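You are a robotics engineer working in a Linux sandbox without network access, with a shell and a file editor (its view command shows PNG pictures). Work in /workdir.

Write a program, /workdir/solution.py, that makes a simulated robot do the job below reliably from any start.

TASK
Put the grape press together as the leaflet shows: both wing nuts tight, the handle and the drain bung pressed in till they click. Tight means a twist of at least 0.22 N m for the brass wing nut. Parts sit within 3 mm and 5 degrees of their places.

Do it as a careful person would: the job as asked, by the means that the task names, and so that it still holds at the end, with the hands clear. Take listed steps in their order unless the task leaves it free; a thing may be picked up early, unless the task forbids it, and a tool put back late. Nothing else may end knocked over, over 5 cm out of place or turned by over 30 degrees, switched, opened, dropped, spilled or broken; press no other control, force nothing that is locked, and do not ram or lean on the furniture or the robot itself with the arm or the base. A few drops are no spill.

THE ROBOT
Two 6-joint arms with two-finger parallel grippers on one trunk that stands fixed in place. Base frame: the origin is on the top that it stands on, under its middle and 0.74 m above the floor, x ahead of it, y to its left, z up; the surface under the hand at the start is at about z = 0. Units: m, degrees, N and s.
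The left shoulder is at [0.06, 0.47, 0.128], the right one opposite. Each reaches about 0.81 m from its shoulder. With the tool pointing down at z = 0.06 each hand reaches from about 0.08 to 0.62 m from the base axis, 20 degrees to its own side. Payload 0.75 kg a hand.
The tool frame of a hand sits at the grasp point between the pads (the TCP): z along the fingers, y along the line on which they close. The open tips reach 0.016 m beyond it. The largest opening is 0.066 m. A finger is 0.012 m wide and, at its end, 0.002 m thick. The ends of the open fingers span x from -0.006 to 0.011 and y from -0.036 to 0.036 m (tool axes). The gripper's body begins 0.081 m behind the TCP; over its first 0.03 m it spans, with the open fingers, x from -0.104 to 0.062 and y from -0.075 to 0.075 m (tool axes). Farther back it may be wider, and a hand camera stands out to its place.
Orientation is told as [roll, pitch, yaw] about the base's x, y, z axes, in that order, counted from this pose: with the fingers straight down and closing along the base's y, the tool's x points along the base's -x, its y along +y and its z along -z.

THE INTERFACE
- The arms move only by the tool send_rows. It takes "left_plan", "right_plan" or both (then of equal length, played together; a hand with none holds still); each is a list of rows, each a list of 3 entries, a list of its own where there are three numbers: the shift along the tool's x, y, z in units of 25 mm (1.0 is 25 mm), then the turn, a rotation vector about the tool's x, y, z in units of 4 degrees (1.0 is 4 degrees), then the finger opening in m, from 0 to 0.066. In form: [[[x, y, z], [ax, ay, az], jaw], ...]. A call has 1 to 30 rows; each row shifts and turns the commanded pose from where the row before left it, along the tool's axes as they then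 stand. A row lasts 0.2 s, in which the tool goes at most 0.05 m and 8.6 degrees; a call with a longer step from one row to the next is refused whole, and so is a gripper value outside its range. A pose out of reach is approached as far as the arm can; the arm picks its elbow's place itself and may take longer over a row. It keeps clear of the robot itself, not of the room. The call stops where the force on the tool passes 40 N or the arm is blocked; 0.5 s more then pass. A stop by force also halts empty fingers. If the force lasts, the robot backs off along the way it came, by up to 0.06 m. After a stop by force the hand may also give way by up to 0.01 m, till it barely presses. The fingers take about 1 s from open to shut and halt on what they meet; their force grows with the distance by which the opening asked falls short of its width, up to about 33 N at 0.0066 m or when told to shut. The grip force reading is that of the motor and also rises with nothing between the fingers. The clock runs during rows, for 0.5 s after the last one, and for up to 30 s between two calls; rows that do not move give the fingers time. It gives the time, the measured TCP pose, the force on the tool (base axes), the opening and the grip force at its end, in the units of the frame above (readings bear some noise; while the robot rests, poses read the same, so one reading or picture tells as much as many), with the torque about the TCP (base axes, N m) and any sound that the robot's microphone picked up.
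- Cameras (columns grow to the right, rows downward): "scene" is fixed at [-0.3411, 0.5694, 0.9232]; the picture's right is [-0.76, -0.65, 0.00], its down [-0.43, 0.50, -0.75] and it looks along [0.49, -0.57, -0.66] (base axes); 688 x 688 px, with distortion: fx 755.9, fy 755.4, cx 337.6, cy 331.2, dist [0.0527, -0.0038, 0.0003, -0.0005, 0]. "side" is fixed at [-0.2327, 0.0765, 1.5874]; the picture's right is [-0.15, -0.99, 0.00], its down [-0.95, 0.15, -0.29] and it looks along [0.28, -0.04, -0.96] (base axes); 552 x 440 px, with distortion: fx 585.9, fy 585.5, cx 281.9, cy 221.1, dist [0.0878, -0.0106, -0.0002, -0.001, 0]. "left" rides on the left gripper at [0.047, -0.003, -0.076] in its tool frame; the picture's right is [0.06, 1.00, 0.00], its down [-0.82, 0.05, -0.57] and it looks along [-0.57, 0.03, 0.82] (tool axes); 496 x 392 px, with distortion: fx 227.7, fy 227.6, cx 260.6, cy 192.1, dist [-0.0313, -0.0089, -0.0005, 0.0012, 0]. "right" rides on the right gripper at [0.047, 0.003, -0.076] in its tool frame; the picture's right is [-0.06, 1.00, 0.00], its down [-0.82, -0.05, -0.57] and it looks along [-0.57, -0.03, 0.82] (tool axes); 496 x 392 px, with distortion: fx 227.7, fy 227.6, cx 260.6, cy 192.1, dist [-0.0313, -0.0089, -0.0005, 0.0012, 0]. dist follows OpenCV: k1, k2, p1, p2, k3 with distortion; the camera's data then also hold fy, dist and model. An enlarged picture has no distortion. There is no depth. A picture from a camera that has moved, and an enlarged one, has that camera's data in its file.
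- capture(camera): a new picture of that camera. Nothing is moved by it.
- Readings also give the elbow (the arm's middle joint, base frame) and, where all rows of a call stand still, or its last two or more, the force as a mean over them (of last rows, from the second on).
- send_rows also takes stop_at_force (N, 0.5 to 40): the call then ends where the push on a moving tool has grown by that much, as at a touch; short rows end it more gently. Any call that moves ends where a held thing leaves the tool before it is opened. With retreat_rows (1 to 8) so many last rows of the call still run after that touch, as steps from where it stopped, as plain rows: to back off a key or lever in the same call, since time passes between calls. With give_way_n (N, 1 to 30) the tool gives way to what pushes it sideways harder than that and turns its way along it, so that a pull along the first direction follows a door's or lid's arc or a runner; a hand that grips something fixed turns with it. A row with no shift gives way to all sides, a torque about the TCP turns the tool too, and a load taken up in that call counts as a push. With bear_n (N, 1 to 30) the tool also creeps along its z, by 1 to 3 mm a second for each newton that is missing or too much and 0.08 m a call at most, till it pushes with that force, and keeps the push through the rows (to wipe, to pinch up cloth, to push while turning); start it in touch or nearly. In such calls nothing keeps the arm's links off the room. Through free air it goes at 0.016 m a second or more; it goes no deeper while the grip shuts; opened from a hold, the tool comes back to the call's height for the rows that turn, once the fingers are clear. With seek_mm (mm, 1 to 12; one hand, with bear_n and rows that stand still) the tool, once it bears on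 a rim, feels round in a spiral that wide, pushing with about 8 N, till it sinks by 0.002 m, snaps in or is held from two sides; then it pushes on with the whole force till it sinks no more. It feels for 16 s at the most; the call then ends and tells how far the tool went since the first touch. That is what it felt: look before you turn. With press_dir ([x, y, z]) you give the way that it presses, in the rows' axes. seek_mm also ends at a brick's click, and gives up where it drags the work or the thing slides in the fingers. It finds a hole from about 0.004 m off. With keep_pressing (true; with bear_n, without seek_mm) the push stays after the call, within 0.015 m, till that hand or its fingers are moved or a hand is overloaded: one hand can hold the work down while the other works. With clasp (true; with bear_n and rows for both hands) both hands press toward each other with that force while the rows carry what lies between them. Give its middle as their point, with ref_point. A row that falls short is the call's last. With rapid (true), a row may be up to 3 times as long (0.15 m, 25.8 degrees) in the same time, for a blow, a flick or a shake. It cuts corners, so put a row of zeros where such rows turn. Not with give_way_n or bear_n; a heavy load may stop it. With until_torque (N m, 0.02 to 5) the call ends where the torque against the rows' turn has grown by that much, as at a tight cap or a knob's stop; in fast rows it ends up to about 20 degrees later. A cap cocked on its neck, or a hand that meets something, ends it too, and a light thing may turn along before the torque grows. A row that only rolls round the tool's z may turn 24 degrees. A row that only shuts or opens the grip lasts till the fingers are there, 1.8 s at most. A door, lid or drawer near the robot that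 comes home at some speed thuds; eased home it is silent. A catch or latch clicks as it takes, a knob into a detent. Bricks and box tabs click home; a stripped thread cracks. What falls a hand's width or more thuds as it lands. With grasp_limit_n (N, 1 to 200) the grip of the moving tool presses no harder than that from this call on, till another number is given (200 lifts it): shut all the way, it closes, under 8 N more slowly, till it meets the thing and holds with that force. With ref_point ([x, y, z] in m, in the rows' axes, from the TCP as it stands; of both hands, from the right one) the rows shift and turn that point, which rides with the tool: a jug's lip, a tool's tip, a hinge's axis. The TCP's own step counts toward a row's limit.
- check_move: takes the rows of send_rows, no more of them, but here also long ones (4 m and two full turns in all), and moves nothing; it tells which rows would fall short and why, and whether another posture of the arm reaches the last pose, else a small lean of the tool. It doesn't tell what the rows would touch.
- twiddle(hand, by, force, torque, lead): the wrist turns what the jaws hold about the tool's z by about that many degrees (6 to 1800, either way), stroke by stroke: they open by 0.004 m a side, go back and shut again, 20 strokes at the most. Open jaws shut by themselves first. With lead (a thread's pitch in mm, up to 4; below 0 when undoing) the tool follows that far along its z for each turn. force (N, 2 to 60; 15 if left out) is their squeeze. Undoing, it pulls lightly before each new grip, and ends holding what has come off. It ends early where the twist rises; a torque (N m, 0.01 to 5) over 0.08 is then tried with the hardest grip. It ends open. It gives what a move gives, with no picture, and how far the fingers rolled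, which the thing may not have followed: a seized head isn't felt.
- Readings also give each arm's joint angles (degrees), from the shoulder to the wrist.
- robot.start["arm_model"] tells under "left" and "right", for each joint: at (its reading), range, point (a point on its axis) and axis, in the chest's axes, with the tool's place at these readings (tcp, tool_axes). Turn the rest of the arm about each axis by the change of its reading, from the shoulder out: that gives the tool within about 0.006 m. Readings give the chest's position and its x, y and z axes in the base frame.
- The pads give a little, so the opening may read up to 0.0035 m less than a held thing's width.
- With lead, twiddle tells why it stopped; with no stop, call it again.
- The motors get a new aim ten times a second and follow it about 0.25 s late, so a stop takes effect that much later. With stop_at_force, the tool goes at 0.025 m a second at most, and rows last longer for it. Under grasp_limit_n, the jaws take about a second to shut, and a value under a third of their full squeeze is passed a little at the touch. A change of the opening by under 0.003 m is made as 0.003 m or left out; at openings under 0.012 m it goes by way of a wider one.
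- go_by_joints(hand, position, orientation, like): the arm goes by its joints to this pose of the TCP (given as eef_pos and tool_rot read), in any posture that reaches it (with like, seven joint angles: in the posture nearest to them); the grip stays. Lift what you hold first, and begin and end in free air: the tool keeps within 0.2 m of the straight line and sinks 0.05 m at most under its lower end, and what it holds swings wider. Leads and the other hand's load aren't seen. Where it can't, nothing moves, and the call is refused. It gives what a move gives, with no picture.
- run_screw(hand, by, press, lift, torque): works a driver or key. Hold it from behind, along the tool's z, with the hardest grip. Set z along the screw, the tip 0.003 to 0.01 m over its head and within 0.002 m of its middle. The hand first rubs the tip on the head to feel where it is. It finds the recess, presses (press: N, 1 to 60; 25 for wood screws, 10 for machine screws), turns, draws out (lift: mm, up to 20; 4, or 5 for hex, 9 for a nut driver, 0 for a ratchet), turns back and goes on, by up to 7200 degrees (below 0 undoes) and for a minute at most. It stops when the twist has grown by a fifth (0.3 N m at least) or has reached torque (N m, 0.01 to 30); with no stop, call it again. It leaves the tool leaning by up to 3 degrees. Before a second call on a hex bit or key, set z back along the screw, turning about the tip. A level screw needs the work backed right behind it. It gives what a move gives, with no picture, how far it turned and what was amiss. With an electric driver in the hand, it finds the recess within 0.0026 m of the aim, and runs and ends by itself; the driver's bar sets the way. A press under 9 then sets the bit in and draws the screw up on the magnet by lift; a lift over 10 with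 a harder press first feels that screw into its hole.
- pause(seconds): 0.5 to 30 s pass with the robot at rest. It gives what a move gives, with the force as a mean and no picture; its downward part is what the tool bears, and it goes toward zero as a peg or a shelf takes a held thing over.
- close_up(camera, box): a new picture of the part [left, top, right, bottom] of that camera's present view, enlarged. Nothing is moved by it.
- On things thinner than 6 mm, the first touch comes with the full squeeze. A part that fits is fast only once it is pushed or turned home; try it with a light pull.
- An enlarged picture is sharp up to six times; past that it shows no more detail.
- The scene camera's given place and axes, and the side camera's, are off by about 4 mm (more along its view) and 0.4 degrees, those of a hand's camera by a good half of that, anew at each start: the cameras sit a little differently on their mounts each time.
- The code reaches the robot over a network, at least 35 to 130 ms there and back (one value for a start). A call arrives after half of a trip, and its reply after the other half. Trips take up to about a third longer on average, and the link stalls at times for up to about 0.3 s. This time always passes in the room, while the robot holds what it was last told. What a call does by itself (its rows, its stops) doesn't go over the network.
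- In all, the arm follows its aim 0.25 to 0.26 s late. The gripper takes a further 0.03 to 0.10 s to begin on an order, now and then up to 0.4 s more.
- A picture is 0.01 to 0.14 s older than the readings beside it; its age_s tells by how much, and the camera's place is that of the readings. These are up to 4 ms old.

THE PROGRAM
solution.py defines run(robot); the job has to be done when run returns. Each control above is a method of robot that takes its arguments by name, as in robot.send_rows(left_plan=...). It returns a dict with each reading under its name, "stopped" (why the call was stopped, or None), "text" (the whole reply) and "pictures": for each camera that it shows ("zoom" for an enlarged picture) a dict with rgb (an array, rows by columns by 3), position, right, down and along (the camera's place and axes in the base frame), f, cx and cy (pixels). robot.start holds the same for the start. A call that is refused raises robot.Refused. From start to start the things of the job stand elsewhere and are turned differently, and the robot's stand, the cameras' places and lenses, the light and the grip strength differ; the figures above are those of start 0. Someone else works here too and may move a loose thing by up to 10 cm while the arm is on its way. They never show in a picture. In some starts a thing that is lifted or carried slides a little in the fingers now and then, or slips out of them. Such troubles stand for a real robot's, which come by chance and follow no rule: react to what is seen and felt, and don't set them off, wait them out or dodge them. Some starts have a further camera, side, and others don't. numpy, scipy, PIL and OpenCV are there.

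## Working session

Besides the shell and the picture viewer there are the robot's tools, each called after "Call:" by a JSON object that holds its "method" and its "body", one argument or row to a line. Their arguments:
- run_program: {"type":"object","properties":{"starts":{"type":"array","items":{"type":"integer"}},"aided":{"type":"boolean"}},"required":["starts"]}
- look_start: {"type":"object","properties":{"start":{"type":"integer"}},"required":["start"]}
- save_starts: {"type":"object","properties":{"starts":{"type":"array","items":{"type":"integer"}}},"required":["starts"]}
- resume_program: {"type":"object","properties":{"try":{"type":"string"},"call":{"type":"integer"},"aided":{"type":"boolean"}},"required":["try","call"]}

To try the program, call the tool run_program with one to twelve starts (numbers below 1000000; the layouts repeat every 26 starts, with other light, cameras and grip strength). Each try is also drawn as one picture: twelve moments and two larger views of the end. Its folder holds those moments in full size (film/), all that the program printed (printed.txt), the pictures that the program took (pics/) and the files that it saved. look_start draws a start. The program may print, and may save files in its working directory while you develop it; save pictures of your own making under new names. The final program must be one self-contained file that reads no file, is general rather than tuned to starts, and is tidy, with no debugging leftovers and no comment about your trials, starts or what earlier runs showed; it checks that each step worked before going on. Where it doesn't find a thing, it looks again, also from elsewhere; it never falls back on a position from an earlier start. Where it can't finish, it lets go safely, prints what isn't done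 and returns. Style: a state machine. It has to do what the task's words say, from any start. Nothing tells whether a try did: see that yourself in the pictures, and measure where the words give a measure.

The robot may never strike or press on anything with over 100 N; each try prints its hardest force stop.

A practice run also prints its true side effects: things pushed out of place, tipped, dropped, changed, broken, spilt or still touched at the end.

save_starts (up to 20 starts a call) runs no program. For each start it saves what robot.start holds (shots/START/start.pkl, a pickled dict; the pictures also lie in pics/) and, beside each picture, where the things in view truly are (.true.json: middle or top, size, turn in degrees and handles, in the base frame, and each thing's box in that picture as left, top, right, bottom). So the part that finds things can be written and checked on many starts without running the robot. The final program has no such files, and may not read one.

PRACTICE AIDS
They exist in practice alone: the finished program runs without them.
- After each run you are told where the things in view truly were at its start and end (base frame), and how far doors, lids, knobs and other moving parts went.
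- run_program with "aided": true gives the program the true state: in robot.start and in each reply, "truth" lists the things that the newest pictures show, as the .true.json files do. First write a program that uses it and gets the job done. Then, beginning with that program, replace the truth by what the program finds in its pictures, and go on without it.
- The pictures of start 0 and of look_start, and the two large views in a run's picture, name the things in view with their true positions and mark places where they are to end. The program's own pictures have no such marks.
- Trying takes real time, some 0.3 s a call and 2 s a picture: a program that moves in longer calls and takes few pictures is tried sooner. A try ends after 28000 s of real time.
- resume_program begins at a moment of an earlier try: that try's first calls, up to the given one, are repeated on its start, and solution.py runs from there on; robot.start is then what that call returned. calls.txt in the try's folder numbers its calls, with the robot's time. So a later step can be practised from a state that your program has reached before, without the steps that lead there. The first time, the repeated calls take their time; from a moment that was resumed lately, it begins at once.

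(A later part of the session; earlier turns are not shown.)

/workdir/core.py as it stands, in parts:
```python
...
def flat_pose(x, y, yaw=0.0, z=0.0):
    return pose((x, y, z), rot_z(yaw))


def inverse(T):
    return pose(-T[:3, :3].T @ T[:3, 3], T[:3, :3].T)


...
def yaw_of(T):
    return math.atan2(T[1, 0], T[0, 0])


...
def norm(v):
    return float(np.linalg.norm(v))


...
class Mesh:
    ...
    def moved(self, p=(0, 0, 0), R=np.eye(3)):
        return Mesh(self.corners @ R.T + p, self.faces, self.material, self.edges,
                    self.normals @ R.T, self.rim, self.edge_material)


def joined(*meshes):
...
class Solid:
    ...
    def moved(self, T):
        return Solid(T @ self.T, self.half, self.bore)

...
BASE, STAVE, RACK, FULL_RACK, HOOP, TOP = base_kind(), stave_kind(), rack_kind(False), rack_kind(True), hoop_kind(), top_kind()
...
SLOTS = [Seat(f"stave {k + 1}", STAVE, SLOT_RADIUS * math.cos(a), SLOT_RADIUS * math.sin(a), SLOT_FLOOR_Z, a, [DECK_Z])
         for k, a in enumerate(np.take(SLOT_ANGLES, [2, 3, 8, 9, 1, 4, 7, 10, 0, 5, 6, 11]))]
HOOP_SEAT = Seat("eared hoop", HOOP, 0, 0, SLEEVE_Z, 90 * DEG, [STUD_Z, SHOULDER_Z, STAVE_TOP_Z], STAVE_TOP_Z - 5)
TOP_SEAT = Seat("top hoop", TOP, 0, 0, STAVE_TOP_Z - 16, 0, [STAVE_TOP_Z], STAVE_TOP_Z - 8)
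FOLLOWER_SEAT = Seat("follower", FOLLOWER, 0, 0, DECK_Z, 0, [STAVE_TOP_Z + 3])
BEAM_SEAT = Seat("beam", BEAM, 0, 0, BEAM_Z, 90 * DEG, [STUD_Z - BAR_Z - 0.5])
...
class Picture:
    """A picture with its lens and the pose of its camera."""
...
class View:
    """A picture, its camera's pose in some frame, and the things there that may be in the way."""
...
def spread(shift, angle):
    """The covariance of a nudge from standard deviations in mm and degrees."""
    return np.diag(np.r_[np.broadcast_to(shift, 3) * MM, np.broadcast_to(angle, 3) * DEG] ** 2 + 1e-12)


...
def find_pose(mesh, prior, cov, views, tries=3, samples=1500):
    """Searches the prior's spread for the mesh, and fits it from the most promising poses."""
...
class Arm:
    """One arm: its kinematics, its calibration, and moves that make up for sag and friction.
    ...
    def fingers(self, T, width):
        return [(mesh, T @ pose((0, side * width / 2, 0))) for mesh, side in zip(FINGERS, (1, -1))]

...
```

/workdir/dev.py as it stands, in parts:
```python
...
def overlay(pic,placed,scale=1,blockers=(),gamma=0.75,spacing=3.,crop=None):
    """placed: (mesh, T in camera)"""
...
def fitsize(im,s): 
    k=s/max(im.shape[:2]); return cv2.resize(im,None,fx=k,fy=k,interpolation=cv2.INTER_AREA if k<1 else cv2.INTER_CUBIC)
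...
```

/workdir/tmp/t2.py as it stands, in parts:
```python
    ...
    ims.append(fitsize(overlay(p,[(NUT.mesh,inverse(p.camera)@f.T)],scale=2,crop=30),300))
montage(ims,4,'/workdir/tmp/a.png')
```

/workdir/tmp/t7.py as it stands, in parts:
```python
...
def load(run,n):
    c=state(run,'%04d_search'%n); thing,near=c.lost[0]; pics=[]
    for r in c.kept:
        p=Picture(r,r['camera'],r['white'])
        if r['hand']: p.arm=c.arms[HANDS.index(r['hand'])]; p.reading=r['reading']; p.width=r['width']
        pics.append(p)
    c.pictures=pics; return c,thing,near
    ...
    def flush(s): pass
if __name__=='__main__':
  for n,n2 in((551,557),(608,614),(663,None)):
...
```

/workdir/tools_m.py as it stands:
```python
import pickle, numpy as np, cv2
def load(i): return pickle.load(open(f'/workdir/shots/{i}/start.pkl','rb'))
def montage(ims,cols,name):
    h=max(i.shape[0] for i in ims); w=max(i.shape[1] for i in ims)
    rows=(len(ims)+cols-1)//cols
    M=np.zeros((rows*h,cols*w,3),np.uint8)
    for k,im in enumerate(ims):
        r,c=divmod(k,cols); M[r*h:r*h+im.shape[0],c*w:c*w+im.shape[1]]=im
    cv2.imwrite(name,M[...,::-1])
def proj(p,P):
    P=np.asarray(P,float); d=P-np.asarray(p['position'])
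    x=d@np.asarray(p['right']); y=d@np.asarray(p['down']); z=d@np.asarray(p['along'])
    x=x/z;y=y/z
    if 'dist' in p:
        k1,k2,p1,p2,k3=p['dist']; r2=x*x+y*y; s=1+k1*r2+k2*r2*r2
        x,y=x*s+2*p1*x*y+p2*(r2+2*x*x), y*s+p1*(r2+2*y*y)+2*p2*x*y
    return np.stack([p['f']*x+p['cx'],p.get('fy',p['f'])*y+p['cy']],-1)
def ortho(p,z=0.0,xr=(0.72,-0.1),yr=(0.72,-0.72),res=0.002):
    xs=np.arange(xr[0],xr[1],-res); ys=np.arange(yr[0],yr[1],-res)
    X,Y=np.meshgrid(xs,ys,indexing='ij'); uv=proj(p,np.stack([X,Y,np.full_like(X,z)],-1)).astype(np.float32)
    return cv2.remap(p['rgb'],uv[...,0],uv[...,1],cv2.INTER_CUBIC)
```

```bash
cd /workdir && cat src/d_vision.py
```

```text
# ---------------------------------------------------------------- pictures

class Picture:
    """A picture with its lens and the pose of its camera."""

    def __init__(self, data, camera=None, white=None):
        self.rgb = np.ascontiguousarray(data["rgb"])
        self.size = np.array(self.rgb.shape[1::-1])
        self.f = np.array([data["f"], data.get("fy", data["f"])])
        self.centre = np.array([data["cx"], data["cy"]])
        self.dist = np.array(data["dist"], float) if "dist" in data else None
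        if camera is None:
            axes = np.stack([data["right"], data["down"], data["along"]], 1)
            camera = pose(data["position"], Rotation.from_matrix(axes).as_matrix())
        self.camera = camera
        self.arm = self.reading = self.width = None
        self.log = np.log(cv2.GaussianBlur(self.rgb.astype(np.float32), (0, 0), 0.7) + 12.0)
        self.white = self._table_colour() if white is None else white
        self.log -= self.white
        self._grain, self._likeness = {}, {}

    def _table_colour(self):
        """The bench top's colour, which stands for the light and the camera's cast."""
        log = self.log[::4, ::4].reshape(-1, 3)
        log = log[log[:, 1] > math.log(70)]
        chroma = log[:, :2] - log[:, 1:]
        cast, level = np.array([0.125, 0.175]), math.log(110)
        for radius in (0.09, 0.06, 0.04):
            near = np.abs(chroma - cast).max(1) < radius
            if near.sum() > 300:
                cast, level = np.median(chroma[near], 0), np.median(log[near, 1])
        return np.float32([level + cast[0], level, level - cast[1]])

    def grain(self, blur):
        """Per pixel the direction of the edges near it, as a doubled angle weighted by their strength."""
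        if blur not in self._grain:
            grey = self.log.mean(2, keepdims=True)
            mixed = np.concatenate([grey, 2 * (self.log - grey)], 2)
            gx, gy = (cv2.Sobel(mixed, cv2.CV_32F, *d, scale=0.25) for d in ((1, 0), (0, 1)))
            xx, yy, xy = (gx * gx).sum(2), (gy * gy).sum(2), (gx * gy).sum(2)
            field = np.stack([xx - yy, 2 * xy], 2) / (xx + yy + 0.12 ** 2)[..., None]
            self._grain[blur] = cv2.GaussianBlur(field, (0, 0), blur) * np.float32(max(1.0, 0.6 * blur))
        return self._grain[blur]

    def likeness(self, material):
        if material not in self._likeness:
            self._likeness[material] = np.float32(likeness(self.log, material))
        return self._likeness[material]

    def pixels(self, points):
        """Where points, given in the camera's axes, show."""
        xy = points[..., :2] / np.maximum(points[..., 2:], 1e-3)
        if self.dist is not None:
            k1, k2, p1, p2 = self.dist[:4]
            x, y = xy[..., 0], xy[..., 1]
            r2 = np.minimum(x * x + y * y, 2.5)
            s = 1 + k1 * r2 + k2 * r2 * r2
            xy = np.stack([x * s + 2 * p1 * x * y + p2 * (r2 + 2 * x * x),
                           y * s + p1 * (r2 + 2 * y * y) + 2 * p2 * x * y], -1)
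        return xy * self.f + self.centre

    def project(self, points):
        return self.pixels(place(inverse(self.camera), points))

    def inside(self, uv, border=0.0):
        return np.all((uv >= border) & (uv <= self.size - 1 - border), axis=-1)


def triangles_in_view(placed):
    """The faces of (mesh, pose in the camera) pairs that look at the camera."""
    found = [np.zeros((0, 3, 3))]
    for mesh, T in placed:
        tri = place(T, mesh.corners)[mesh.faces]
        facing = np.einsum("ij,ij->i", np.cross(tri[:, 1] - tri[:, 0], tri[:, 2] - tri[:, 0]), tri[:, 0]) < 0
        found.append(tri[facing & (tri[:, :, 2].max(1) > 0.005)])
    return np.concatenate(found)


def hidden(points, tri, gap=0.5 * MM):
    """Which points lie behind one of the triangles; all in the camera's axes."""
    out = np.zeros(len(points), bool)
    if not len(points) or not len(tri):
        return out
    uv = (points[:, :2] / points[:, 2:]).astype(np.float32)
    flat = (tri[:, :, :2] / np.maximum(tri[:, :, 2:], 1e-5)).astype(np.float32)
    lo, hi = flat.min(1), flat.max(1)
    near = np.all((lo <= uv.max(0)) & (hi >= uv.min(0)), axis=1)
    tri, lo, hi = tri[near], lo[near], hi[near]
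    i, j = np.nonzero((uv[:, :1] >= lo[:, 0]) & (uv[:, :1] <= hi[:, 0]) & (uv[:, 1:] >= lo[:, 1]) & (uv[:, 1:] <= hi[:, 1]))
    sides = np.cross(tri, np.roll(tri, -1, axis=1))
    w = np.einsum("ijk,ik->ij", sides[j], points[i])
    volume = np.einsum("ij,ij->i", sides[:, 0], tri[:, 2])
    within = np.all(w <= 0, axis=1)
    i, reach = i[within], volume[j[within]] / np.minimum(w[within].sum(1), -1e-30)
    out[i[(1 - reach) * np.linalg.norm(points[i], axis=1) > gap]] = True
    return out


NEAREST = 0.03      # edges are cut off at this depth


class Outline:
    """Sample points on the edges of one mesh that a picture shows."""

    def __init__(self, picture, mesh, T, tri, spacing=4.0, limit=700):
        corners = place(T, mesh.corners)
        a, b = corners[mesh.edges[:, 0]], corners[mesh.edges[:, 1]]
        n = mesh.normals @ T[:3, :3].T
        facing = -np.einsum("ijk,ik->ij", n, a) / np.linalg.norm(a, axis=1, keepdims=True)
        front = facing > 0
        border = front[:, 0] != front[:, 1]
        crease = front.all(1) & (np.einsum("ij,ij->i", n[:, 0], n[:, 1]) < 0.8) & (facing.min(1) > 0.1)
        in_front = np.maximum(a[:, 2], b[:, 2]) > NEAREST
        a, b = (u + (v - u) * np.maximum(NEAREST - u[:, 2:], 0) / np.maximum(v[:, 2:] - u[:, 2:], 1e-6) for u, v in ((a, b), (b, a)))
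        from_uv, to_uv = picture.pixels(a), picture.pixels(b)
        in_frame = np.all((np.maximum(from_uv, to_uv) > 0) & (np.minimum(from_uv, to_uv) < picture.size), axis=1)
        use = np.flatnonzero((border | crease | (mesh.rim & (facing[:, 0] > 0.15))) & in_front & in_frame)
        length = np.minimum(np.linalg.norm(from_uv[use] - to_uv[use], axis=1), 1200)
        ends = np.cumsum(length)
        total = ends[-1] if len(use) else 0.0
        spacing = max(spacing, total / (3 * limit))
        at = np.arange(spacing / 2, total, spacing)
        k = np.searchsorted(ends, at)
        edge, share = use[k], 1 - (ends[k] - at) / length[k]
        points = a[edge] + share[:, None] * (b[edge] - a[edge])
        uv = picture.pixels(points)
        along = picture.pixels(points + 1e-3 * (b[edge] - a[edge])) - uv
        along /= np.maximum(np.linalg.norm(along, axis=1, keepdims=True), 1e-12)
        keep = np.flatnonzero(picture.inside(uv, 3))
        keep = keep[~hidden(points[keep], tri)]
        if len(keep) > limit:
            keep = keep[np.linspace(0, len(keep) - 1, limit).astype(int)]
        self.edge, self.share = edge[keep], share[keep]
        self.points = place(inverse(T), points[keep])
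        self.rim, self.border = mesh.rim[self.edge], border[self.edge]
        self.material = mesh.edge_material[self.edge]
        own_side = np.where(front[self.edge, 0] & ~self.rim, 1.0, -1.0)
        self.normal = np.stack([-along[keep, 1], along[keep, 0]], 1) * own_side[:, None]

    def __len__(self):
        return len(self.points)


def soft(x):
    return 0.5 + 0.5 * np.tanh(x)


def likeness(log, material):
    """From 0 to 1, how well colours, taken relative to the bench top's, suit a material."""
    a, b, v = log[..., 0] - log[..., 1], log[..., 1] - log[..., 2], log[..., 1]
    if material == RED:
        return soft((a - 0.22) / 0.1) * soft((0.5 * a - b - 0.02) / 0.08)
    if material == OAK:
        return soft((a + b - 0.17) / 0.07) * soft((b - 0.3 * a) / 0.06) * soft((a - 0.3 * b) / 0.05)
    if material == BRASS:
        return soft((b - 1.7 * a - 0.1) / 0.1) * soft((b - 0.22) / 0.1)
    if material == BLACK:
        return soft((-0.26 - v) / 0.18) * soft((0.005 - a - b) / 0.065)
    if material == TIN:
        return soft((-0.04 - a - b) / 0.04) * soft((v + 0.75) / 0.2)
    if material == PAPER:
        return soft((v - 0.22) / 0.1) * soft(-(a + b) / 0.05)
    return np.full(a.shape, 0.6, np.float32)


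def suits(log, materials):
    """likeness for rows of colours, each row with a material of its own."""
    out = np.empty(log.shape[:-1], np.float32)
    for material in np.unique(materials):
        rows = materials == material
        out[rows] = likeness(log[rows], material)
    return out


GLOSS = np.full(7, 0.1)      # what an edge counts for where its colour is off, as in a highlight
GLOSS[[BLACK, BRASS, TIN]] = 0.7, 0.5, 0.55


def edge_profiles(picture, outline, uv, reach):
    """How much each place within reach along each sample's normal looks like its edge."""
    step = 0.5 if reach <= 8 else 1.0
    pad = int(2 / step)
    s = np.arange(-reach - 2, reach + 2.01, step, dtype=np.float32)
    n = outline.normal.astype(np.float32)
    line = uv.astype(np.float32)[:, None] + s[None, :, None] * n[:, None]
    along = np.stack([n[:, 1], -n[:, 0]], 1)[:, None]
    colour = sum(cv2.remap(picture.log, line + k * along, None, cv2.INTER_LINEAR, borderMode=cv2.BORDER_REPLICATE)
                 for k in (-1.2, 0.0, 1.2)) / 3
    half = pad // 2
    change = colour[:, pad + half:-half] - colour[:, half:-pad - half]
    grey = change.mean(2)
    strength = np.sqrt(grey ** 2 + 4 * ((change - grey[..., None]) ** 2).sum(2))
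    strength = np.where(outline.rim[:, None], np.maximum(-grey, 0), strength)
    least = GLOSS[outline.material][:, None]
    return s[pad:-pad], strength, least + (1 - least) * suits(colour[:, :-2 * pad], outline.material)


def edge_candidates(picture, outline, uv, reach, count=4):
    """The few best edge places of each sample, as offsets along its normal with weights."""
    s, strength, like = edge_profiles(picture, outline, uv, reach)
    lo, mid, hi = strength[:, :-2], strength[:, 1:-1], strength[:, 2:]
    weight = np.where((mid >= lo) & (mid > hi), mid ** 2 / (mid ** 2 + 0.1 ** 2) * like[:, 1:-1], 0)
    fine = s[1:-1] + (s[1] - s[0]) * 0.5 * (lo - hi) / np.minimum(lo - 2 * mid + hi, -1e-9)
    best = np.argsort(-weight, axis=1)[:, :count]
    weight = np.take_along_axis(weight, best, 1)
    return np.where(weight > 0, np.take_along_axis(fine, best, 1), 0), weight


class View:
    """A picture, its camera's pose in some frame, and the things there that may be in the way."""

    def __init__(self, picture, camera, blockers=()):
        self.picture, self.to_camera = picture, inverse(camera)
        self.blockers = triangles_in_view([(mesh, self.to_camera @ T) for mesh, T in blockers])
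        self._clear = None

    def sight(self, points):
        """For a grid of far points: their pixels, and weights that are zero where they do not show."""
        picture = self.picture
        if self._clear is None:
            uv = np.stack(np.meshgrid(*(np.arange(4, n, 8) for n in picture.size)), -1)
            rays = np.concatenate([(uv - picture.centre) / picture.f, np.ones(uv.shape[:2] + (1,))], 2) * 3
            clear = np.float32(~hidden(rays.reshape(-1, 3), self.blockers)).reshape(uv.shape[:2])
            self._clear = cv2.erode(clear, np.ones((3, 3)))
        local = place(self.to_camera, points).astype(np.float32)
        uv, depth = picture.pixels(local).astype(np.float32), local[..., 2]
        height = (inverse(self.to_camera)[2, 3] - points[..., 2]).astype(np.float32)
        sharpness = np.minimum(picture.f[0] / np.maximum(depth, 0.05) / 600, 1.5) * height ** 2 / (local ** 2).sum(-1)
        return uv, cv2.remap(self._clear, uv / 8 - 0.5, None, cv2.INTER_NEAREST) * (depth > 0.05) * sharpness ** 2

    def outline(self, mesh, T, **options):
        T = self.to_camera @ T
        return Outline(self.picture, mesh, T, np.concatenate([self.blockers, triangles_in_view([(mesh, T)])]), **options)

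    def pixels(self, T, points):
        return self.picture.pixels(place(self.to_camera @ T, points))

    def scale(self, point):
        """Pixels per metre at a point."""
        return self.picture.f[0] / max(0.03, place(self.to_camera, point)[2])


class Fit:
    """A fitted pose with its covariance, the share of the edge samples that were found, and their number."""

    def __init__(self, T, cov=None, share=0.0, count=0):
        self.T, self.cov, self.share, self.count = T, cov, share, count


def spread(shift, angle):
    """The covariance of a nudge from standard deviations in mm and degrees."""
    return np.diag(np.r_[np.broadcast_to(shift, 3) * MM, np.broadcast_to(angle, 3) * DEG] ** 2 + 1e-12)


def about(cov, lever):
    """The covariance of a body's nudge, told for the point that lies `lever` from the one it was told for."""
    A = np.eye(6)
    A[:3, 3:] = np.cross(np.eye(3), lever).T
    return A @ cov @ A.T


def turned(cov, R):
    A = np.kron(np.eye(2), R)
    return A @ cov @ A.T


def fit_pose(mesh, prior, cov, views, start=None, widths=(3, 2, 1.2, 0.8, 0.6)):
    """Slides a mesh onto the edges in the views, from a start pose and with a prior."""
    stiffness = np.linalg.inv(cov)
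    x = np.zeros(6) if start is None else offset(prior, start)
    result = Fit(nudged(prior, x), cov)
    fine = max(1.0, 0.35 * MM * max(view.scale(prior[:3, 3]) for view in views))
    for index, width in enumerate(np.maximum(widths, 0.6 * fine)):
        T = nudged(prior, x)
        if index % 2 == 0:
            outlines = [(view, view.outline(mesh, T, spacing=3.0)) for view in views]
        rows = []
        for view, outline in outlines:
            if len(outline):
                uv = view.pixels(T, outline.points)
                moved = [view.pixels(nudged(T, 1e-5 * e), outline.points) - uv for e in np.eye(6)]
                rows.append(((np.stack(moved, 1) * outline.normal[:, None]).sum(2) / 1e-5,
                             *edge_candidates(view.picture, outline, uv, max(3, int(2.5 * width)))))
        if not rows:
            break
        J, places, weight = (np.concatenate(column) for column in zip(*rows))
        step, noise = np.zeros(6), 6 * width ** 2
        for _ in range(7):
            p = weight * np.exp(-0.5 * ((places - (J @ step)[:, None]) / width) ** 2)
            p /= p.sum(1, keepdims=True) + 0.1
            H = J.T @ (J * p.sum(1, keepdims=True)) / noise + stiffness
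            step = np.linalg.solve(H, J.T @ (p * places).sum(1) / noise - stiffness @ x)
        x = offset(prior, nudged(T, step))
        found = (weight * np.exp(-0.5 * ((places - (J @ step)[:, None]) / fine) ** 2)).max(1)
        result = Fit(nudged(prior, x), np.linalg.inv(H), float(found.mean()), len(found))
    return result


def pose_scores(mesh, T, nudges, views, blur):
    """How well the mesh's edges meet the pictures' at each small nudge of the pose T."""
    total, count = np.zeros(len(nudges)), 0
    turns = Rotation.from_rotvec(nudges[:, 3:]).as_matrix()
    for view in views:
        outline = view.outline(mesh, T, spacing=3.0, limit=160)
        if not len(outline):
            continue
        picture, R = view.picture, view.to_camera[:3, :3]
        points = np.einsum("kij,nj->nki", R @ turns, outline.points @ T[:3, :3].T)
        uv = picture.pixels(points + place(view.to_camera, T[:3, 3] + nudges[:, :3])).astype(np.float32)
        n = outline.normal.astype(np.float32)
        doubled = np.stack([n[:, 0] ** 2 - n[:, 1] ** 2, 2 * n[:, 0] * n[:, 1]], 1)
        edge = (cv2.remap(picture.grain(blur), uv, None, cv2.INTER_LINEAR) * doubled[:, None]).sum(2)
        colour = cv2.remap(picture.log, uv - (1.5 + blur) * n[:, None], None, cv2.INTER_NEAREST)
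        total += (np.minimum(edge, 0.8) * (0.25 + 0.75 * suits(colour, outline.material))).sum(0)
        count += len(outline)
    return total / max(count, 20)


def find_pose(mesh, prior, cov, views, tries=3, samples=1500):
    """Searches the prior's spread for the mesh, and fits it from the most promising poses."""
    values, axes = np.linalg.eigh(cov)
    draws = np.random.default_rng(0).uniform(-2.5, 2.5, (samples, 6))
    draws[0] = 0
    nudges = draws * np.sqrt(np.maximum(values, 0)) @ axes.T
    reach = max(view.scale(prior[:3, 3]) for view in views) * math.sqrt(np.linalg.eigvalsh(cov[:3, :3])[-1])
    blur = 1.5 if reach < 8 else 3.0 if reach < 25 else 5.0
    scores = pose_scores(mesh, prior, nudges, views, blur) - 0.002 * (draws ** 2).sum(1)
    corners = place(pose(R=prior[:3, :3]), mesh.corners[::max(1, len(mesh.corners) // 12)])
    apart = 1.5 * blur / max(view.scale(prior[:3, 3]) for view in views)
    fits = [fit_pose(mesh, prior, cov, views)] if tries > 1 else []
    for _ in range(tries):
        best = nudges[np.argmax(scores)]
        fits.append(fit_pose(mesh, prior, cov, views, nudged(prior, best), (1.3 * blur, blur, 1.5, 1.0, 0.8, 0.6)))
        d = nudges - best
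        scores[np.linalg.norm(d[:, None, :3] + np.cross(d[:, None, 3:], corners), axis=2).max(1) < apart] = -1
    stiffness = np.linalg.inv(cov)
    return max(fits, key=lambda f: f.share * min(1.0, f.count / 30)
               - 0.002 * offset(prior, f.T) @ stiffness @ offset(prior, f.T))
```

```bash
cd /workdir && cat dev.py | head -60; ls runs/056_start235/v | grep npz | tail -90 | tr '\n' ' '; ./lg 056_start235 150 | sed -n '/== top hoop/,/== beam/p'
```

```text
from core import *
from tools_m import montage, load
import pickle
np.set_printoptions(precision=2,suppress=True,linewidth=200)
def overlay(pic,placed,scale=1,blockers=(),gamma=0.75,spacing=3.,crop=None):
    """placed: (mesh, T in camera)"""
    im=(255*(pic.rgb/255.)**gamma).astype(np.uint8)
    if scale!=1: im=cv2.resize(im,None,fx=scale,fy=scale,interpolation=cv2.INTER_CUBIC)
    tri=triangles_in_view(list(placed)+list(blockers)); al=[]
    for m,T in placed:
        o=Outline(pic,m,T,tri,spacing=spacing/scale,limit=4000)
        uv=(pic.pixels(place(T,o.points))+.5)*scale-.5; al.append(uv)
        for u in np.round(uv).astype(int): cv2.circle(im,(int(u[0]),int(u[1])),0,(0,255,255),-1)
    if crop is not None:
        al=np.vstack(al)
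        if len(al):
            lo=np.maximum(al.min(0)-crop,0).astype(int); hi=(al.max(0)+crop).astype(int); im=im[lo[1]:hi[1],lo[0]:hi[0]]
    return im
def fitsize(im,s): 
    k=s/max(im.shape[:2]); return cv2.resize(im,None,fx=k,fy=k,interpolation=cv2.INTER_AREA if k<1 else cv2.INTER_CUBIC)
def fit_dims(maker,d,free,views,sig=(12,8,5,3,2,1.5,1,1),verbose=True,dsig=5.):
    """views: list of [picture, T_world_obj(list), prior sigma(6)]; pose nudge per view"""
    d=dict(d); d0=dict(d); X=[np.zeros(6) for v in views]; nf=len(free)
    for sg in sig:
        m=maker(d); dm=[(maker({**d,k:d[k]+0.05}).corners-m.corners)/0.05 for k in free]
        rows=[]
        for i,(pic,T,pr) in enumerate(views):
            Ci=inverse(pic.camera); Tc=Ci@nudged(T,X[i]); o=Outline(pic,m,Tc,triangles_in_view([(m,Tc)]),limit=1500)
            if len(o)==0: continue
            uv=pic.pixels(place(Tc,o.points)); c,w=edge_candidates(pic,o,uv,int(max(3,2.5*sg)))
            J=np.zeros((len(o),nf+6*len(views)))
            for k in range(nf):
                e=m.edges[o.edge]; dp=dm[k][e[:,0]]*(1-o.share[:,None])+dm[k][e[:,1]]*o.share[:,None]
                J[:,k]=((pic.pixels(place(Tc,o.points+dp*0.01))-uv)*o.normal).sum(1)/0.01
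            for k in range(6):
                v=X[i].copy(); v[k]+=1e-5
                J[:,nf+6*i+k]=((pic.pixels(place(Ci@nudged(T,v),o.points))-uv)*o.normal).sum(1)/1e-5
            rows.append((J,c,w))
        J,c,w=(np.concatenate(a) for a in zip(*rows))
        P=np.r_[np.full(nf,1/dsig**2),np.concatenate([1/np.array(v[2])**2 for v in views])]; x0=np.r_[[d[k]-d0[k] for k in free],np.concatenate(X)]
        dx=np.zeros(len(P))
        for it in range(8):
            r=c-(J@dx)[:,None]; p=w*np.exp(-.5*(r/sg)**2); p/=p.sum(1,keepdims=True)+0.15; W=p.sum(1); t=(p*c).sum(1)
            H=J.T@(J*W[:,None])/(4*sg**2)+np.diag(P); dx=np.linalg.solve(H,J.T@t/(4*sg**2)-P*x0)
        for k,n in enumerate(free): d[n]+=dx[k]
        for i in range(len(views)): X[i]+=dx[nf+6*i:nf+6*i+6]
    sd=np.sqrt(np.diag(np.linalg.inv(H)))
    if verbose: print(', '.join(f'{n}={d[n]:.1f}({sd[k]:.1f})' for k,n in enumerate(free)),' inl %.2f'%W.mean())
    return d,[nudged(v[1],x) for v,x in zip(views,X)]
class Fake:
    def __init__(self,start): self.start=start
def survey_cell(s):
    import glob
    d=pickle.load(open(glob.glob(f'/workdir/runs/012_start{s}/survey.pkl')[0],'rb'))
    c=Cell(Fake(d['start']))
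    for a,m,v in zip(c.arms,d['mounts'],d['x'][:24].reshape(2,12)): a.nominal_mount=m; a.offsets=v[:6]; a.mount_error=v[6:]
    c.calibration=Calibration(c.arms,d['base'])
    c.pictures=[unraw(r,c) for r in d['pics']]
    return c
def unraw(r,c):
0313_hold_stave.npz 0315_base.npz 0322_hold_stave.npz 0324_base.npz 0334_refit_stave.npz 0337_refit_stave.npz 0344_hold_stave.npz 0346_base.npz 0355_refit_stave.npz 0358_refit_eared_hoop.npz 0364_hold_eared_hoop.npz 0366_base.npz 0371_hold_eared_hoop.npz 0374_hold_eared_hoop.npz 0377_hold_eared_hoop.npz 0380_hold_eared_hoop.npz 0384_refit_eared_hoop.npz 0388_refit_eared_hoop.npz 0400_refit_eared_hoop.npz 0404_refit_top_hoop.npz 0412_hold_top_hoop.npz 0415_hold_top_hoop.npz 0417_base.npz 0421_hold_top_hoop.npz 0426_refit_top_hoop.npz 0429_refit_follower.npz 0435_hold_follower.npz 0437_base.npz 0442_hold_follower.npz 0449_refit_follower.npz 0453_refit_beam.npz 0464_hold_beam.npz 0466_base.npz 0475_hold_beam.npz 0483_refit_beam.npz 0487_refit_wing_nut.npz 0495_hold_wing_nut.npz 0497_hold_wing_nut.npz 0506_refit_wing_nut.npz 0512_refit_wing_nut.npz 0521_hold_wing_nut.npz 0523_base.npz 0528_hold_wing_nut.npz 0530_hold_wing_nut.npz 0536_refit_wing_nut.npz 0543_refit_wing_nut.npz 0552_refit_wing_nut.npz 0559_refit_wing_nut.npz 0566_refit_wing_nut.npz 0572_refit_wing_nut.npz 0578_refit_wing_nut.npz 0584_refit_wing_nut.npz 0590_refit_wing_nut.npz 0596_refit_wing_nut.npz 0602_refit_wing_nut.npz 0608_refit_wing_nut.npz 0618_refit_wing_nut.npz 0622_refit_wing_nut.npz 0630_hold_wing_nut.npz 0632_base.npz 0637_hold_wing_nut.npz 0643_refit_wing_nut.npz 0650_refit_wing_nut.npz 0658_refit_wing_nut.npz 0664_refit_wing_nut.npz 0670_refit_wing_nut.npz 0676_refit_wing_nut.npz 0682_refit_wing_nut.npz 0689_refit_wing_nut.npz 0697_refit_wing_nut.npz 0703_refit_wing_nut.npz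 0711_refit_wing_nut.npz 0717_refit_wing_nut.npz 0725_refit_wing_nut.npz 0729_refit_handle.npz 0737_hold_handle.npz 0739_hold_handle.npz 0746_refit_handle.npz 0753_hold_handle.npz 0755_base.npz 0760_hold_handle.npz 0765_refit_handle.npz 0769_refit_handle.npz 0782_refit_handle.npz 0785_refit_bung.npz 0793_hold_bung.npz 0795_base.npz 0813_refit_bung.npz 0819_refit_bung.npz 0835_refit_bung.npz 400 739 == top hoop right grip 4 1.77 [ 0.43 -0.28 -0.  ] [0.3  0.   0.12]
404 751 refit top hoop [-0.9 -1.2 -0.0|0.0 0.2 -1.6] 0.59 685
405 754 at [-0.1 -1.3 -3.2|-0.2 0.3 0.0] q [ 19.43  27.72  91.26  13.27  58.15 -77.12]
409 759 shut [0.0 -0.3 0.7|0.0 -0.0 0.2] 14.20 32.60
412 768 hold top hoop [-4.4 2.0 -9.3|-8.1 -5.3 2.8] 0.69 225 w 14.20
412 768 replan 3.17
415 771 hold top hoop [3.5 -2.0 8.6|7.7 6.2 -0.9] 0.63 272 w 14.20
417 774 base [-0.2 -0.4 -1.2|-0.0 -0.0 0.0] 0.40 238
419 777 over [0.0 -0.1 11.0|0.0 0.1 0.4]
420 779 gate [0.6 -0.2 -3.9|0.1 -0.2 -0.1]
421 779 hold top hoop [-0.1 0.1 -0.6|-0.4 -0.1 0.6] 0.68 277 w 14.20
422 781 more [0.7 1.6 -6.6|-0.0 -0.1 -0.0]
426 785 refit top hoop [0.8 1.1 -1.9|-0.2 0.3 -0.4] 0.46 511 0.46 0.46 0.46
426 785 seated [0.8 1.1 -1.9|-0.2 0.3 -0.0] high -1.44 False
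426 785 share [('r', 0, np.float64(1.3))]
426 785 == follower right grip 3 1.29 [ 0.24 -0.55  0.  ] [0.3  0.   0.03]
429 795 refit follower [-0.2 -0.2 1.0|1.0 -0.1 -0.2] 0.47 508 0.46
430 797 unsettled [0.8 1.8 -1.2|-0.7 0.2 0.0] [1.9 -0.4 -1.2|0.3 0.4 0.2] [-0.11 -0.09 -0.09 -0.07  0.12  0.08] [ 0.13 -0.07 -0.07 -0.06 -0.03 -0.14]
431 799 at [0.7 -0.1 0.4|0.1 0.2 0.2] q [ -39.25  -14.15  136.88   16.93   71.87 -136.64]
432 800 shut [1.0 -0.6 0.6|0.2 0.1 0.0] 28.80 32.70
435 809 hold follower [-0.7 -0.1 0.7|-0.2 0.8 0.1] 0.48 480 w 28.80
435 809 hold follower [-0.7 -0.1 0.7|-0.2 0.8 0.2] 0.48 479 w 28.80
437 812 base [0.9 -0.0 0.2|0.0 0.1 -0.1] 0.39 15
440 816 over [-0.1 -0.6 104.2|-0.0 0.1 0.0]
441 818 gate [-0.3 -0.2 -3.4|-0.1 -0.0 0.0]
442 818 hold follower [0.0 0.0 -0.1|-0.1 0.1 0.0] 0.47 479 w 28.80
442 818 hold follower [0.0 0.0 -0.1|-0.1 0.1 -0.0] 0.47 479 w 28.80
443 820 more [-0.2 -0.2 -9.6|-0.2 0.0 -0.1]
449 831 refit follower [-0.5 -0.5 -1.8|0.8 -0.3 0.2] 0.60 436
449 831 seated [-0.5 -0.5 -1.8|0.8 -0.3 -0.0] high -1.06 False
449 831 share [('l', 0, np.float64(6.8))]
449 831 == beam left grip 12 6.79 [0.52 0.46 0.  ] [0.3  0.   0.12]
```

```bash
cd /workdir && cat > tmp/top1.py <<'E'
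import sys,glob
from dev import *
def loadv(f):
    d=np.load(f); rgb=cv2.imdecode(d['jpg'],1)
    data=dict(rgb=rgb,f=d['f'][0],fy=d['f'][1],cx=d['c'][0],cy=d['c'][1])
    if len(d['dist']): data['dist']=d['dist']
    return Picture(data,d['cam'],d['white']),d
def history(run,show=False):
    fs=sorted(glob.glob(f'/workdir/runs/{run}/v/*.npz')); names=[f.split('/')[-1][:-4] for f in fs]
    k0=max(i for i,n in enumerate(names) if 'hold_top' in n)
    B=np.load([f for f in fs[:k0+1] if f.endswith('_base.npz')][-1])['Ts'][0]
    allb=[np.load(f)['Ts'][0] for f in fs if f.endswith('_base.npz')]
    B=flat_pose(*np.median([b[:2,3] for b in allb],0),np.median([yaw_of(b) for b in allb]),np.median([b[2,3] for b in allb]))
    out=[]; have=[]; ims=[]
    for f,n in list(zip(fs,names))[k0+1:]:
        pic,d=loadv(f); T=d['Ts'][0]
        near=norm(T[:2,3]-B[:2,3])<0.13
        if not near: continue
        if 'refit_follower' in n and FOLLOWER_SEAT not in have: have.append(FOLLOWER_SEAT)
        if 'refit_beam' in n and BEAM_SEAT not in have: have.append(BEAM_SEAT)
        if 'hold' in n: continue
        fixed=[BASE.mesh]+[s.kind.mesh.moved(s.T[:3,3],s.T[:3,:3]) for s in [HOOP_SEAT]+[h for h in have if h is BEAM_SEAT]]
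        mesh=joined(*fixed)
        others=[(s.kind.mesh,B@s.T) for s in SLOTS+[h for h in have if h is FOLLOWER_SEAT]]
        fing=Arm.fingers(None,d['tool'],float(d['width'])) if False else []
        v=View(pic,d['cam'],others+[(TOP.mesh,B@TOP_SEAT.T)])
        fb=find_pose(mesh,B,spread(1.2,0.25),[v],2,300)
        B2=fb.T if fb.count>60 and fb.share>0.3 else B
        v=View(pic,d['cam'],[(s.kind.mesh,B2@s.T) for s in SLOTS+have+[HOOP_SEAT]]+[(BASE.mesh,B2)])
        ft=find_pose(TOP.mesh,B2@TOP_SEAT.T,spread((2,2,0.7),(0.5,0.5,0.1)),[v],3,600)
        o=(ft.T-B2@TOP_SEAT.T)[:3,3]*1e3
        if ft.count>120:
            print(n.ljust(22),'base',(fb.T-B)[:3,3]*1e3,'%.2f %d'%(fb.share,fb.count),'top',o,'%.2f %d'%(ft.share,ft.count))
            if show: ims.append(fitsize(overlay(pic,[(TOP.mesh,inverse(d['cam'])@ft.T),(mesh,inverse(d['cam'])@B2)],blockers=[(m,inverse(d['cam'])@T) for m,T in others]),496))
    if show: montage(ims[:6],3,'/workdir/tmp/a.png')
if __name__=='__main__':
    for r in sys.argv[1:]:
        print(r); history(r.replace('.','_start'),True)
E
./py tmp/top1.py 056.252 056.241 056.235 2>&1 | cut -c1-130
```

```text
056.252
0441_refit_top_hoop    base [-0.06  0.57 -0.55] 0.49 255 top [ 0.34  0.16 -0.12] 0.47 700
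0454_base              base [0.89 0.   0.13] 0.14 144 top [ 0.51  1.22 -0.69] 0.31 311
0467_refit_follower    base [-0.24 -0.07  0.53] 0.45 117 top [-0.3   0.16 -1.2 ] 0.78 479
0483_base              base [-1.44  1.23 -1.44] 0.26 95 top [-1.89  0.68  0.02] 0.45 132
0497_base              base [-0.48 -0.02 -0.51] 0.20 115 top [-1.51  0.51 -0.  ] 0.42 154
0540_base              base [ 1.67  0.31 -1.29] 0.49 421 top [-1.21  0.86  0.77] 0.71 218
0554_base              base [ 1.87  0.7  -1.11] 0.46 397 top [-1.17  0.79  0.54] 0.65 227
0581_refit_wing_nut    base [ 0.68 -0.44 -2.04] 0.44 327 top [-0.28  1.37  0.4 ] 0.73 123
0664_base              base [-0.91  0.78  1.14] 0.37 540 top [-1.01  0.65 -0.25] 0.21 370
0678_refit_wing_nut    base [-2.34  0.74 -0.34] 0.42 481 top [-0.18 -0.06  0.14] 0.45 319
0687_refit_wing_nut    base [-2.75  1.5  -0.18] 0.41 484 top [-0.13  0.05  0.18] 0.47 319
0694_refit_wing_nut    base [-2.26  1.14 -0.6 ] 0.40 456 top [ 0.03 -0.07  0.18] 0.47 324
0700_refit_wing_nut    base [-1.87  0.82 -0.69] 0.49 491 top [-0.48 -0.15  0.35] 0.49 320
0707_refit_wing_nut    base [-2.04  0.68  0.74] 0.48 483 top [-0.42  0.02 -0.24] 0.51 310
0713_refit_wing_nut    base [-2.12  0.74  0.73] 0.48 495 top [-0.46  0.07 -0.14] 0.48 311
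0719_refit_wing_nut    base [-0.39 -0.96  0.16] 0.34 472 top [-1.84  1.4   0.2 ] 0.48 305
0726_refit_wing_nut    base [-1.8   1.01  0.14] 0.42 496 top [-0.12  0.09  0.21] 0.48 309
0732_refit_wing_nut    base [-2.14  0.58  0.28] 0.47 487 top [-0.45 -0.11 -0.  ] 0.49 305
0740_refit_wing_nut    base [-1.89  1.29 -0.18] 0.40 483 top [-0.15  0.07  0.36] 0.47 309
0746_refit_wing_nut    base [-0.63 -0.07 -1.52] 0.38 493 top [-1.57  1.23  0.82] 0.48 309
0753_refit_wing_nut    base [-0.31 -0.75 -1.7 ] 0.37 501 top [-1.79  1.15  0.85] 0.47 304
0761_refit_wing_nut    base [ 1.84 -0.4   1.77] 0.35 490 top [-1.92  1.2  -0.53] 0.41 251
0791_base              base [ 0.16 -0.37  0.56] 0.15 474 top [-0.63  0.25 -0.56] 0.59 248
0803_refit_handle      base [0.46 0.61 0.91] 0.27 483 top [-0.14  0.4  -0.39] 0.60 487
0808_refit_handle      base [ 0.47 -0.52  1.23] 0.23 531 top [-0.08  0.44 -0.95] 0.57 425
0819_refit_handle      base [-0.04  0.61 -0.9 ] 0.26 520 top [-0.27  0.55 -1.02] 0.57 423
056.241
0583_refit_top_hoop    base [-0.6  -0.23 -0.95] 0.38 264 top [ 0.38 -0.54 -1.88] 0.45 700
0622_base              base [-0.16 -0.85 -0.48] 0.07 211 top [ 0.28 -0.72 -2.15] 0.26 307
0636_refit_follower    base [ 0.68 -0.59  0.21] 0.18 34 top [ 0.18  0.46 -0.97] 0.84 167
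0670_base              base [-0.26 -0.25 -0.06] 0.21 156 top [-1.84 -3.37 -0.68] 0.25 203
0687_refit_beam        base [-1.87  0.62 -0.35] 0.34 386 top [ 1.07 -2.59  0.14] 0.68 461
0698_refit_beam        base [-1.72  1.17  0.83] 0.35 398 top [ 1.38 -2.76 -1.05] 0.72 392
0713_refit_beam        base [-0.04  1.04  2.28] 0.47 513 top [ 0.56 -3.34 -0.68] 0.38 123
0717_refit_beam        base [-0.45  0.16 -0.17] 0.23 667 top [ 0.11 -2.46  0.47] 0.44 237
0728_refit_beam        base [-0.46  0.55 -0.64] 0.24 657 top [ 0.02 -2.51  0.09] 0.45 250
0731_refit_beam        base [-0.47 -0.87  0.14] 0.36 597 top [ 0.37 -1.9  -0.25] 0.46 427
0742_refit_beam        base [-0.41 -0.67 -0.57] 0.39 588 top [ 1.08 -2.81  0.44] 0.49 437
0778_refit_beam        base [0.5  1.95 1.12] 0.36 700 top [ 0.58 -2.45 -2.4 ] 0.44 511
0783_refit_beam        base [-2.19  0.69  0.79] 0.28 700 top [ 1.94 -2.73 -0.01] 0.31 131
0794_refit_beam        base [ 1.14  1.53 -3.48] 0.26 700 top [-0.04 -2.79 -0.44] 0.46 147
0846_refit_beam        base [0.38 2.14 0.64] 0.39 700 top [ 0.5  -2.68 -1.83] 0.44 511
0862_refit_beam        base [ 0.78  0.39 -1.34] 0.49 414 top [ 0.33 -1.66 -0.01] 0.43 124
0877_refit_beam        base [-1.43  1.28  0.99] 0.35 395 top [ 1.13 -3.92 -1.27] 0.73 390
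0888_refit_beam        base [-1.77  0.58 -0.39] 0.36 391 top [ 0.77 -2.86  0.2 ] 0.69 439
0893_refit_beam        base [-0.34  0.14 -0.31] 0.22 679 top [ 0.21 -2.57 -0.24] 0.40 197
0904_refit_beam        base [-0.77  0.27 -0.48] 0.23 662 top [ 0.18 -2.61  0.44] 0.43 245
0958_refit_beam        base [-0.85  1.4  -0.45] 0.50 653 top [ 0.48 -2.66 -1.4 ] 0.46 542
0962_refit_beam        base [-2.88  0.02 -2.21] 0.55 618 top [ 0.18 -3.21 -0.11] 0.45 449
0970_refit_beam        base [-2.89  0.56 -2.14] 0.54 594 top [ 0.07 -3.41 -0.26] 0.43 457
1100_base              base [-2.6   1.66  0.89] 0.33 560 top [ 0.24 -2.79  0.2 ] 0.20 366
1109_refit_wing_nut    base [-2.68  2.04 -2.39] 0.45 375 top [ 0.3  -2.47  0.08] 0.46 340
1117_refit_wing_nut    base [-2.59  1.75 -0.46] 0.34 399 top [ 0.07 -2.1  -0.43] 0.43 309
1123_refit_wing_nut    base [-2.53  1.87 -0.14] 0.35 414 top [ 0.1  -2.14 -0.36] 0.43 303
1129_refit_wing_nut    base [-2.41  2.2  -1.38] 0.37 413 top [-0.34 -2.03  0.27] 0.42 300
1135_refit_wing_nut    base [-2.34  2.12 -1.26] 0.36 399 top [-0.53 -1.88  0.23] 0.43 307
1141_refit_wing_nut    base [-1.65  1.63 -0.22] 0.32 430 top [-0.57 -1.72 -0.29] 0.42 289
1147_refit_wing_nut    base [-2.2   2.23 -1.4 ] 0.38 415 top [-0.39 -1.94  0.17] 0.41 302
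1153_refit_wing_nut    base [-1.56  1.6  -0.36] 0.31 420 top [-0.98 -1.58 -0.16] 0.39 290
1159_refit_wing_nut    base [-1.65  1.73 -0.71] 0.32 417 top [-0.95 -1.69 -0.08] 0.38 294
1165_refit_wing_nut    base [-2.6   1.85 -0.16] 0.33 417 top [ 0.19 -2.19 -0.4 ] 0.38 297
1171_refit_wing_nut    base [-2.48  1.99 -1.01] 0.33 426 top [ 0.11 -2.34 -0.05] 0.37 293
1177_refit_wing_nut    base [-2.84  0.81  0.52] 0.32 426 top [ 0.26 -2.2  -0.75] 0.37 288
1183_refit_wing_nut    base [-1.66  1.38  1.66] 0.33 422 top [-0.38 -1.41 -1.01] 0.38 290
1192_refit_wing_nut    base [-1.93  2.55  0.14] 0.31 362 top [ 0.13 -3.55 -0.24] 0.54 217
1227_base              base [-0.26 -0.26 -0.4 ] 0.19 404 top [-0.85 -3.34 -1.54] 0.39 326
1240_refit_handle      base [-0.66 -0.16 -1.98] 0.37 345 top [ 0.27 -2.36 -0.76] 0.49 508
1244_refit_handle      base [ 0.06 -0.16 -1.88] 0.32 350 top [ 0.16 -3.21 -0.94] 0.49 531
1255_refit_handle      base [-0.24 -0.32 -2.03] 0.33 342 top [ 0.16 -2.62 -0.8 ] 0.50 526
056.235
0426_refit_top_hoop    base [-0.74 -0.02 -1.7 ] 0.42 258 top [1.33 2.16 0.54] 0.36 700
0437_base              base [ 0.65 -0.62 -0.4 ] 0.14 155 top [ 1.47  1.63 -1.12] 0.24 294
0449_refit_follower    base [0.1  0.51 0.67] 0.41 28 top [ 0.36  1.69 -0.4 ] 0.83 206
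0466_base              base [-0.7  -0.09  0.58] 0.24 144 top [-0.47  0.89 -0.17] 0.30 202
0483_refit_beam        base [-0.74  0.77 -0.69] 0.63 700 top [ 0.71  1.05 -0.28] 0.38 125
0523_base              base [ 0.35 -1.57  0.45] 0.47 441 top [1.09 1.88 0.3 ] 0.59 211
0536_refit_wing_nut    base [ 0.21 -0.61 -0.49] 0.43 330 top [1.48 1.17 0.24] 0.59 125
0543_refit_wing_nut    base [-1.35 -0.8  -1.7 ] 0.44 317 top [2.1  1.65 0.61] 0.54 133
0552_refit_wing_nut    base [-0.01 -0.65 -0.77] 0.42 315 top [1.49 1.69 0.31] 0.55 129
0559_refit_wing_nut    base [-1.71 -1.2  -1.03] 0.45 323 top [2.21 1.92 0.53] 0.54 136
0566_refit_wing_nut    base [-0.22 -1.28 -0.2 ] 0.43 321 top [1.47 1.98 0.25] 0.57 122
0572_refit_wing_nut    base [ 0.03 -1.52 -0.59] 0.43 325 top [1.47 1.98 0.33] 0.57 132
0618_refit_wing_nut    base [-1.34 -0.61 -1.31] 0.46 342 top [1.72 1.31 0.64] 0.54 166
0632_base              base [-1.14  0.85 -0.17] 0.42 547 top [ 0.86  1.4  -0.13] 0.22 352
0643_refit_wing_nut    base [-1.35  0.91 -0.85] 0.49 449 top [1.2  1.38 0.6 ] 0.44 329
0650_refit_wing_nut    base [-1.61  0.32  0.56] 0.47 450 top [1.04 1.45 0.22] 0.44 320
0658_refit_wing_nut    base [-1.27  0.81 -0.39] 0.48 456 top [1.32 1.48 0.4 ] 0.45 328
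0664_refit_wing_nut    base [-1.5   0.78 -0.63] 0.48 461 top [1.31 1.36 0.77] 0.45 328
0670_refit_wing_nut    base [-1.24  0.65 -0.57] 0.47 469 top [1.25 1.39 0.61] 0.45 326
0676_refit_wing_nut    base [-1.24  0.68 -0.71] 0.48 462 top [1.22 1.36 0.69] 0.44 317
0682_refit_wing_nut    base [-1.02  0.77 -0.66] 0.47 451 top [1.18 1.35 0.52] 0.44 313
0689_refit_wing_nut    base [-1.21  0.76 -0.62] 0.48 443 top [1.22 1.41 0.7 ] 0.43 311
0697_refit_wing_nut    base [-1.33  0.61 -0.64] 0.47 458 top [1.19 1.32 0.71] 0.45 319
0703_refit_wing_nut    base [-1.14  0.92 -0.71] 0.47 462 top [1.22 1.32 0.62] 0.45 317
0711_refit_wing_nut    base [-1.44  0.88 -0.69] 0.46 441 top [1.18 1.3  0.8 ] 0.45 309
0717_refit_wing_nut    base [-1.15  0.54 -0.48] 0.46 447 top [1.16 1.28 0.93] 0.46 306
0725_refit_wing_nut    base [-0.76 -0.14  0.62] 0.38 457 top [0.3  1.44 0.29] 0.42 244
0755_base              base [-0.59 -0.52  0.4 ] 0.11 485 top [ 0.36  0.42 -0.4 ] 0.55 270
0765_refit_handle      base [-0.25 -0.43  0.77] 0.24 492 top [ 0.45  0.58 -0.21] 0.52 538
0769_refit_handle      base [-0.71 -0.25  1.21] 0.22 518 top [ 0.31  0.55 -0.14] 0.51 530
0782_refit_handle      base [-0.65 -0.8   0.4 ] 0.25 523 top [ 0.23  0.59 -0.36] 0.49 526
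```

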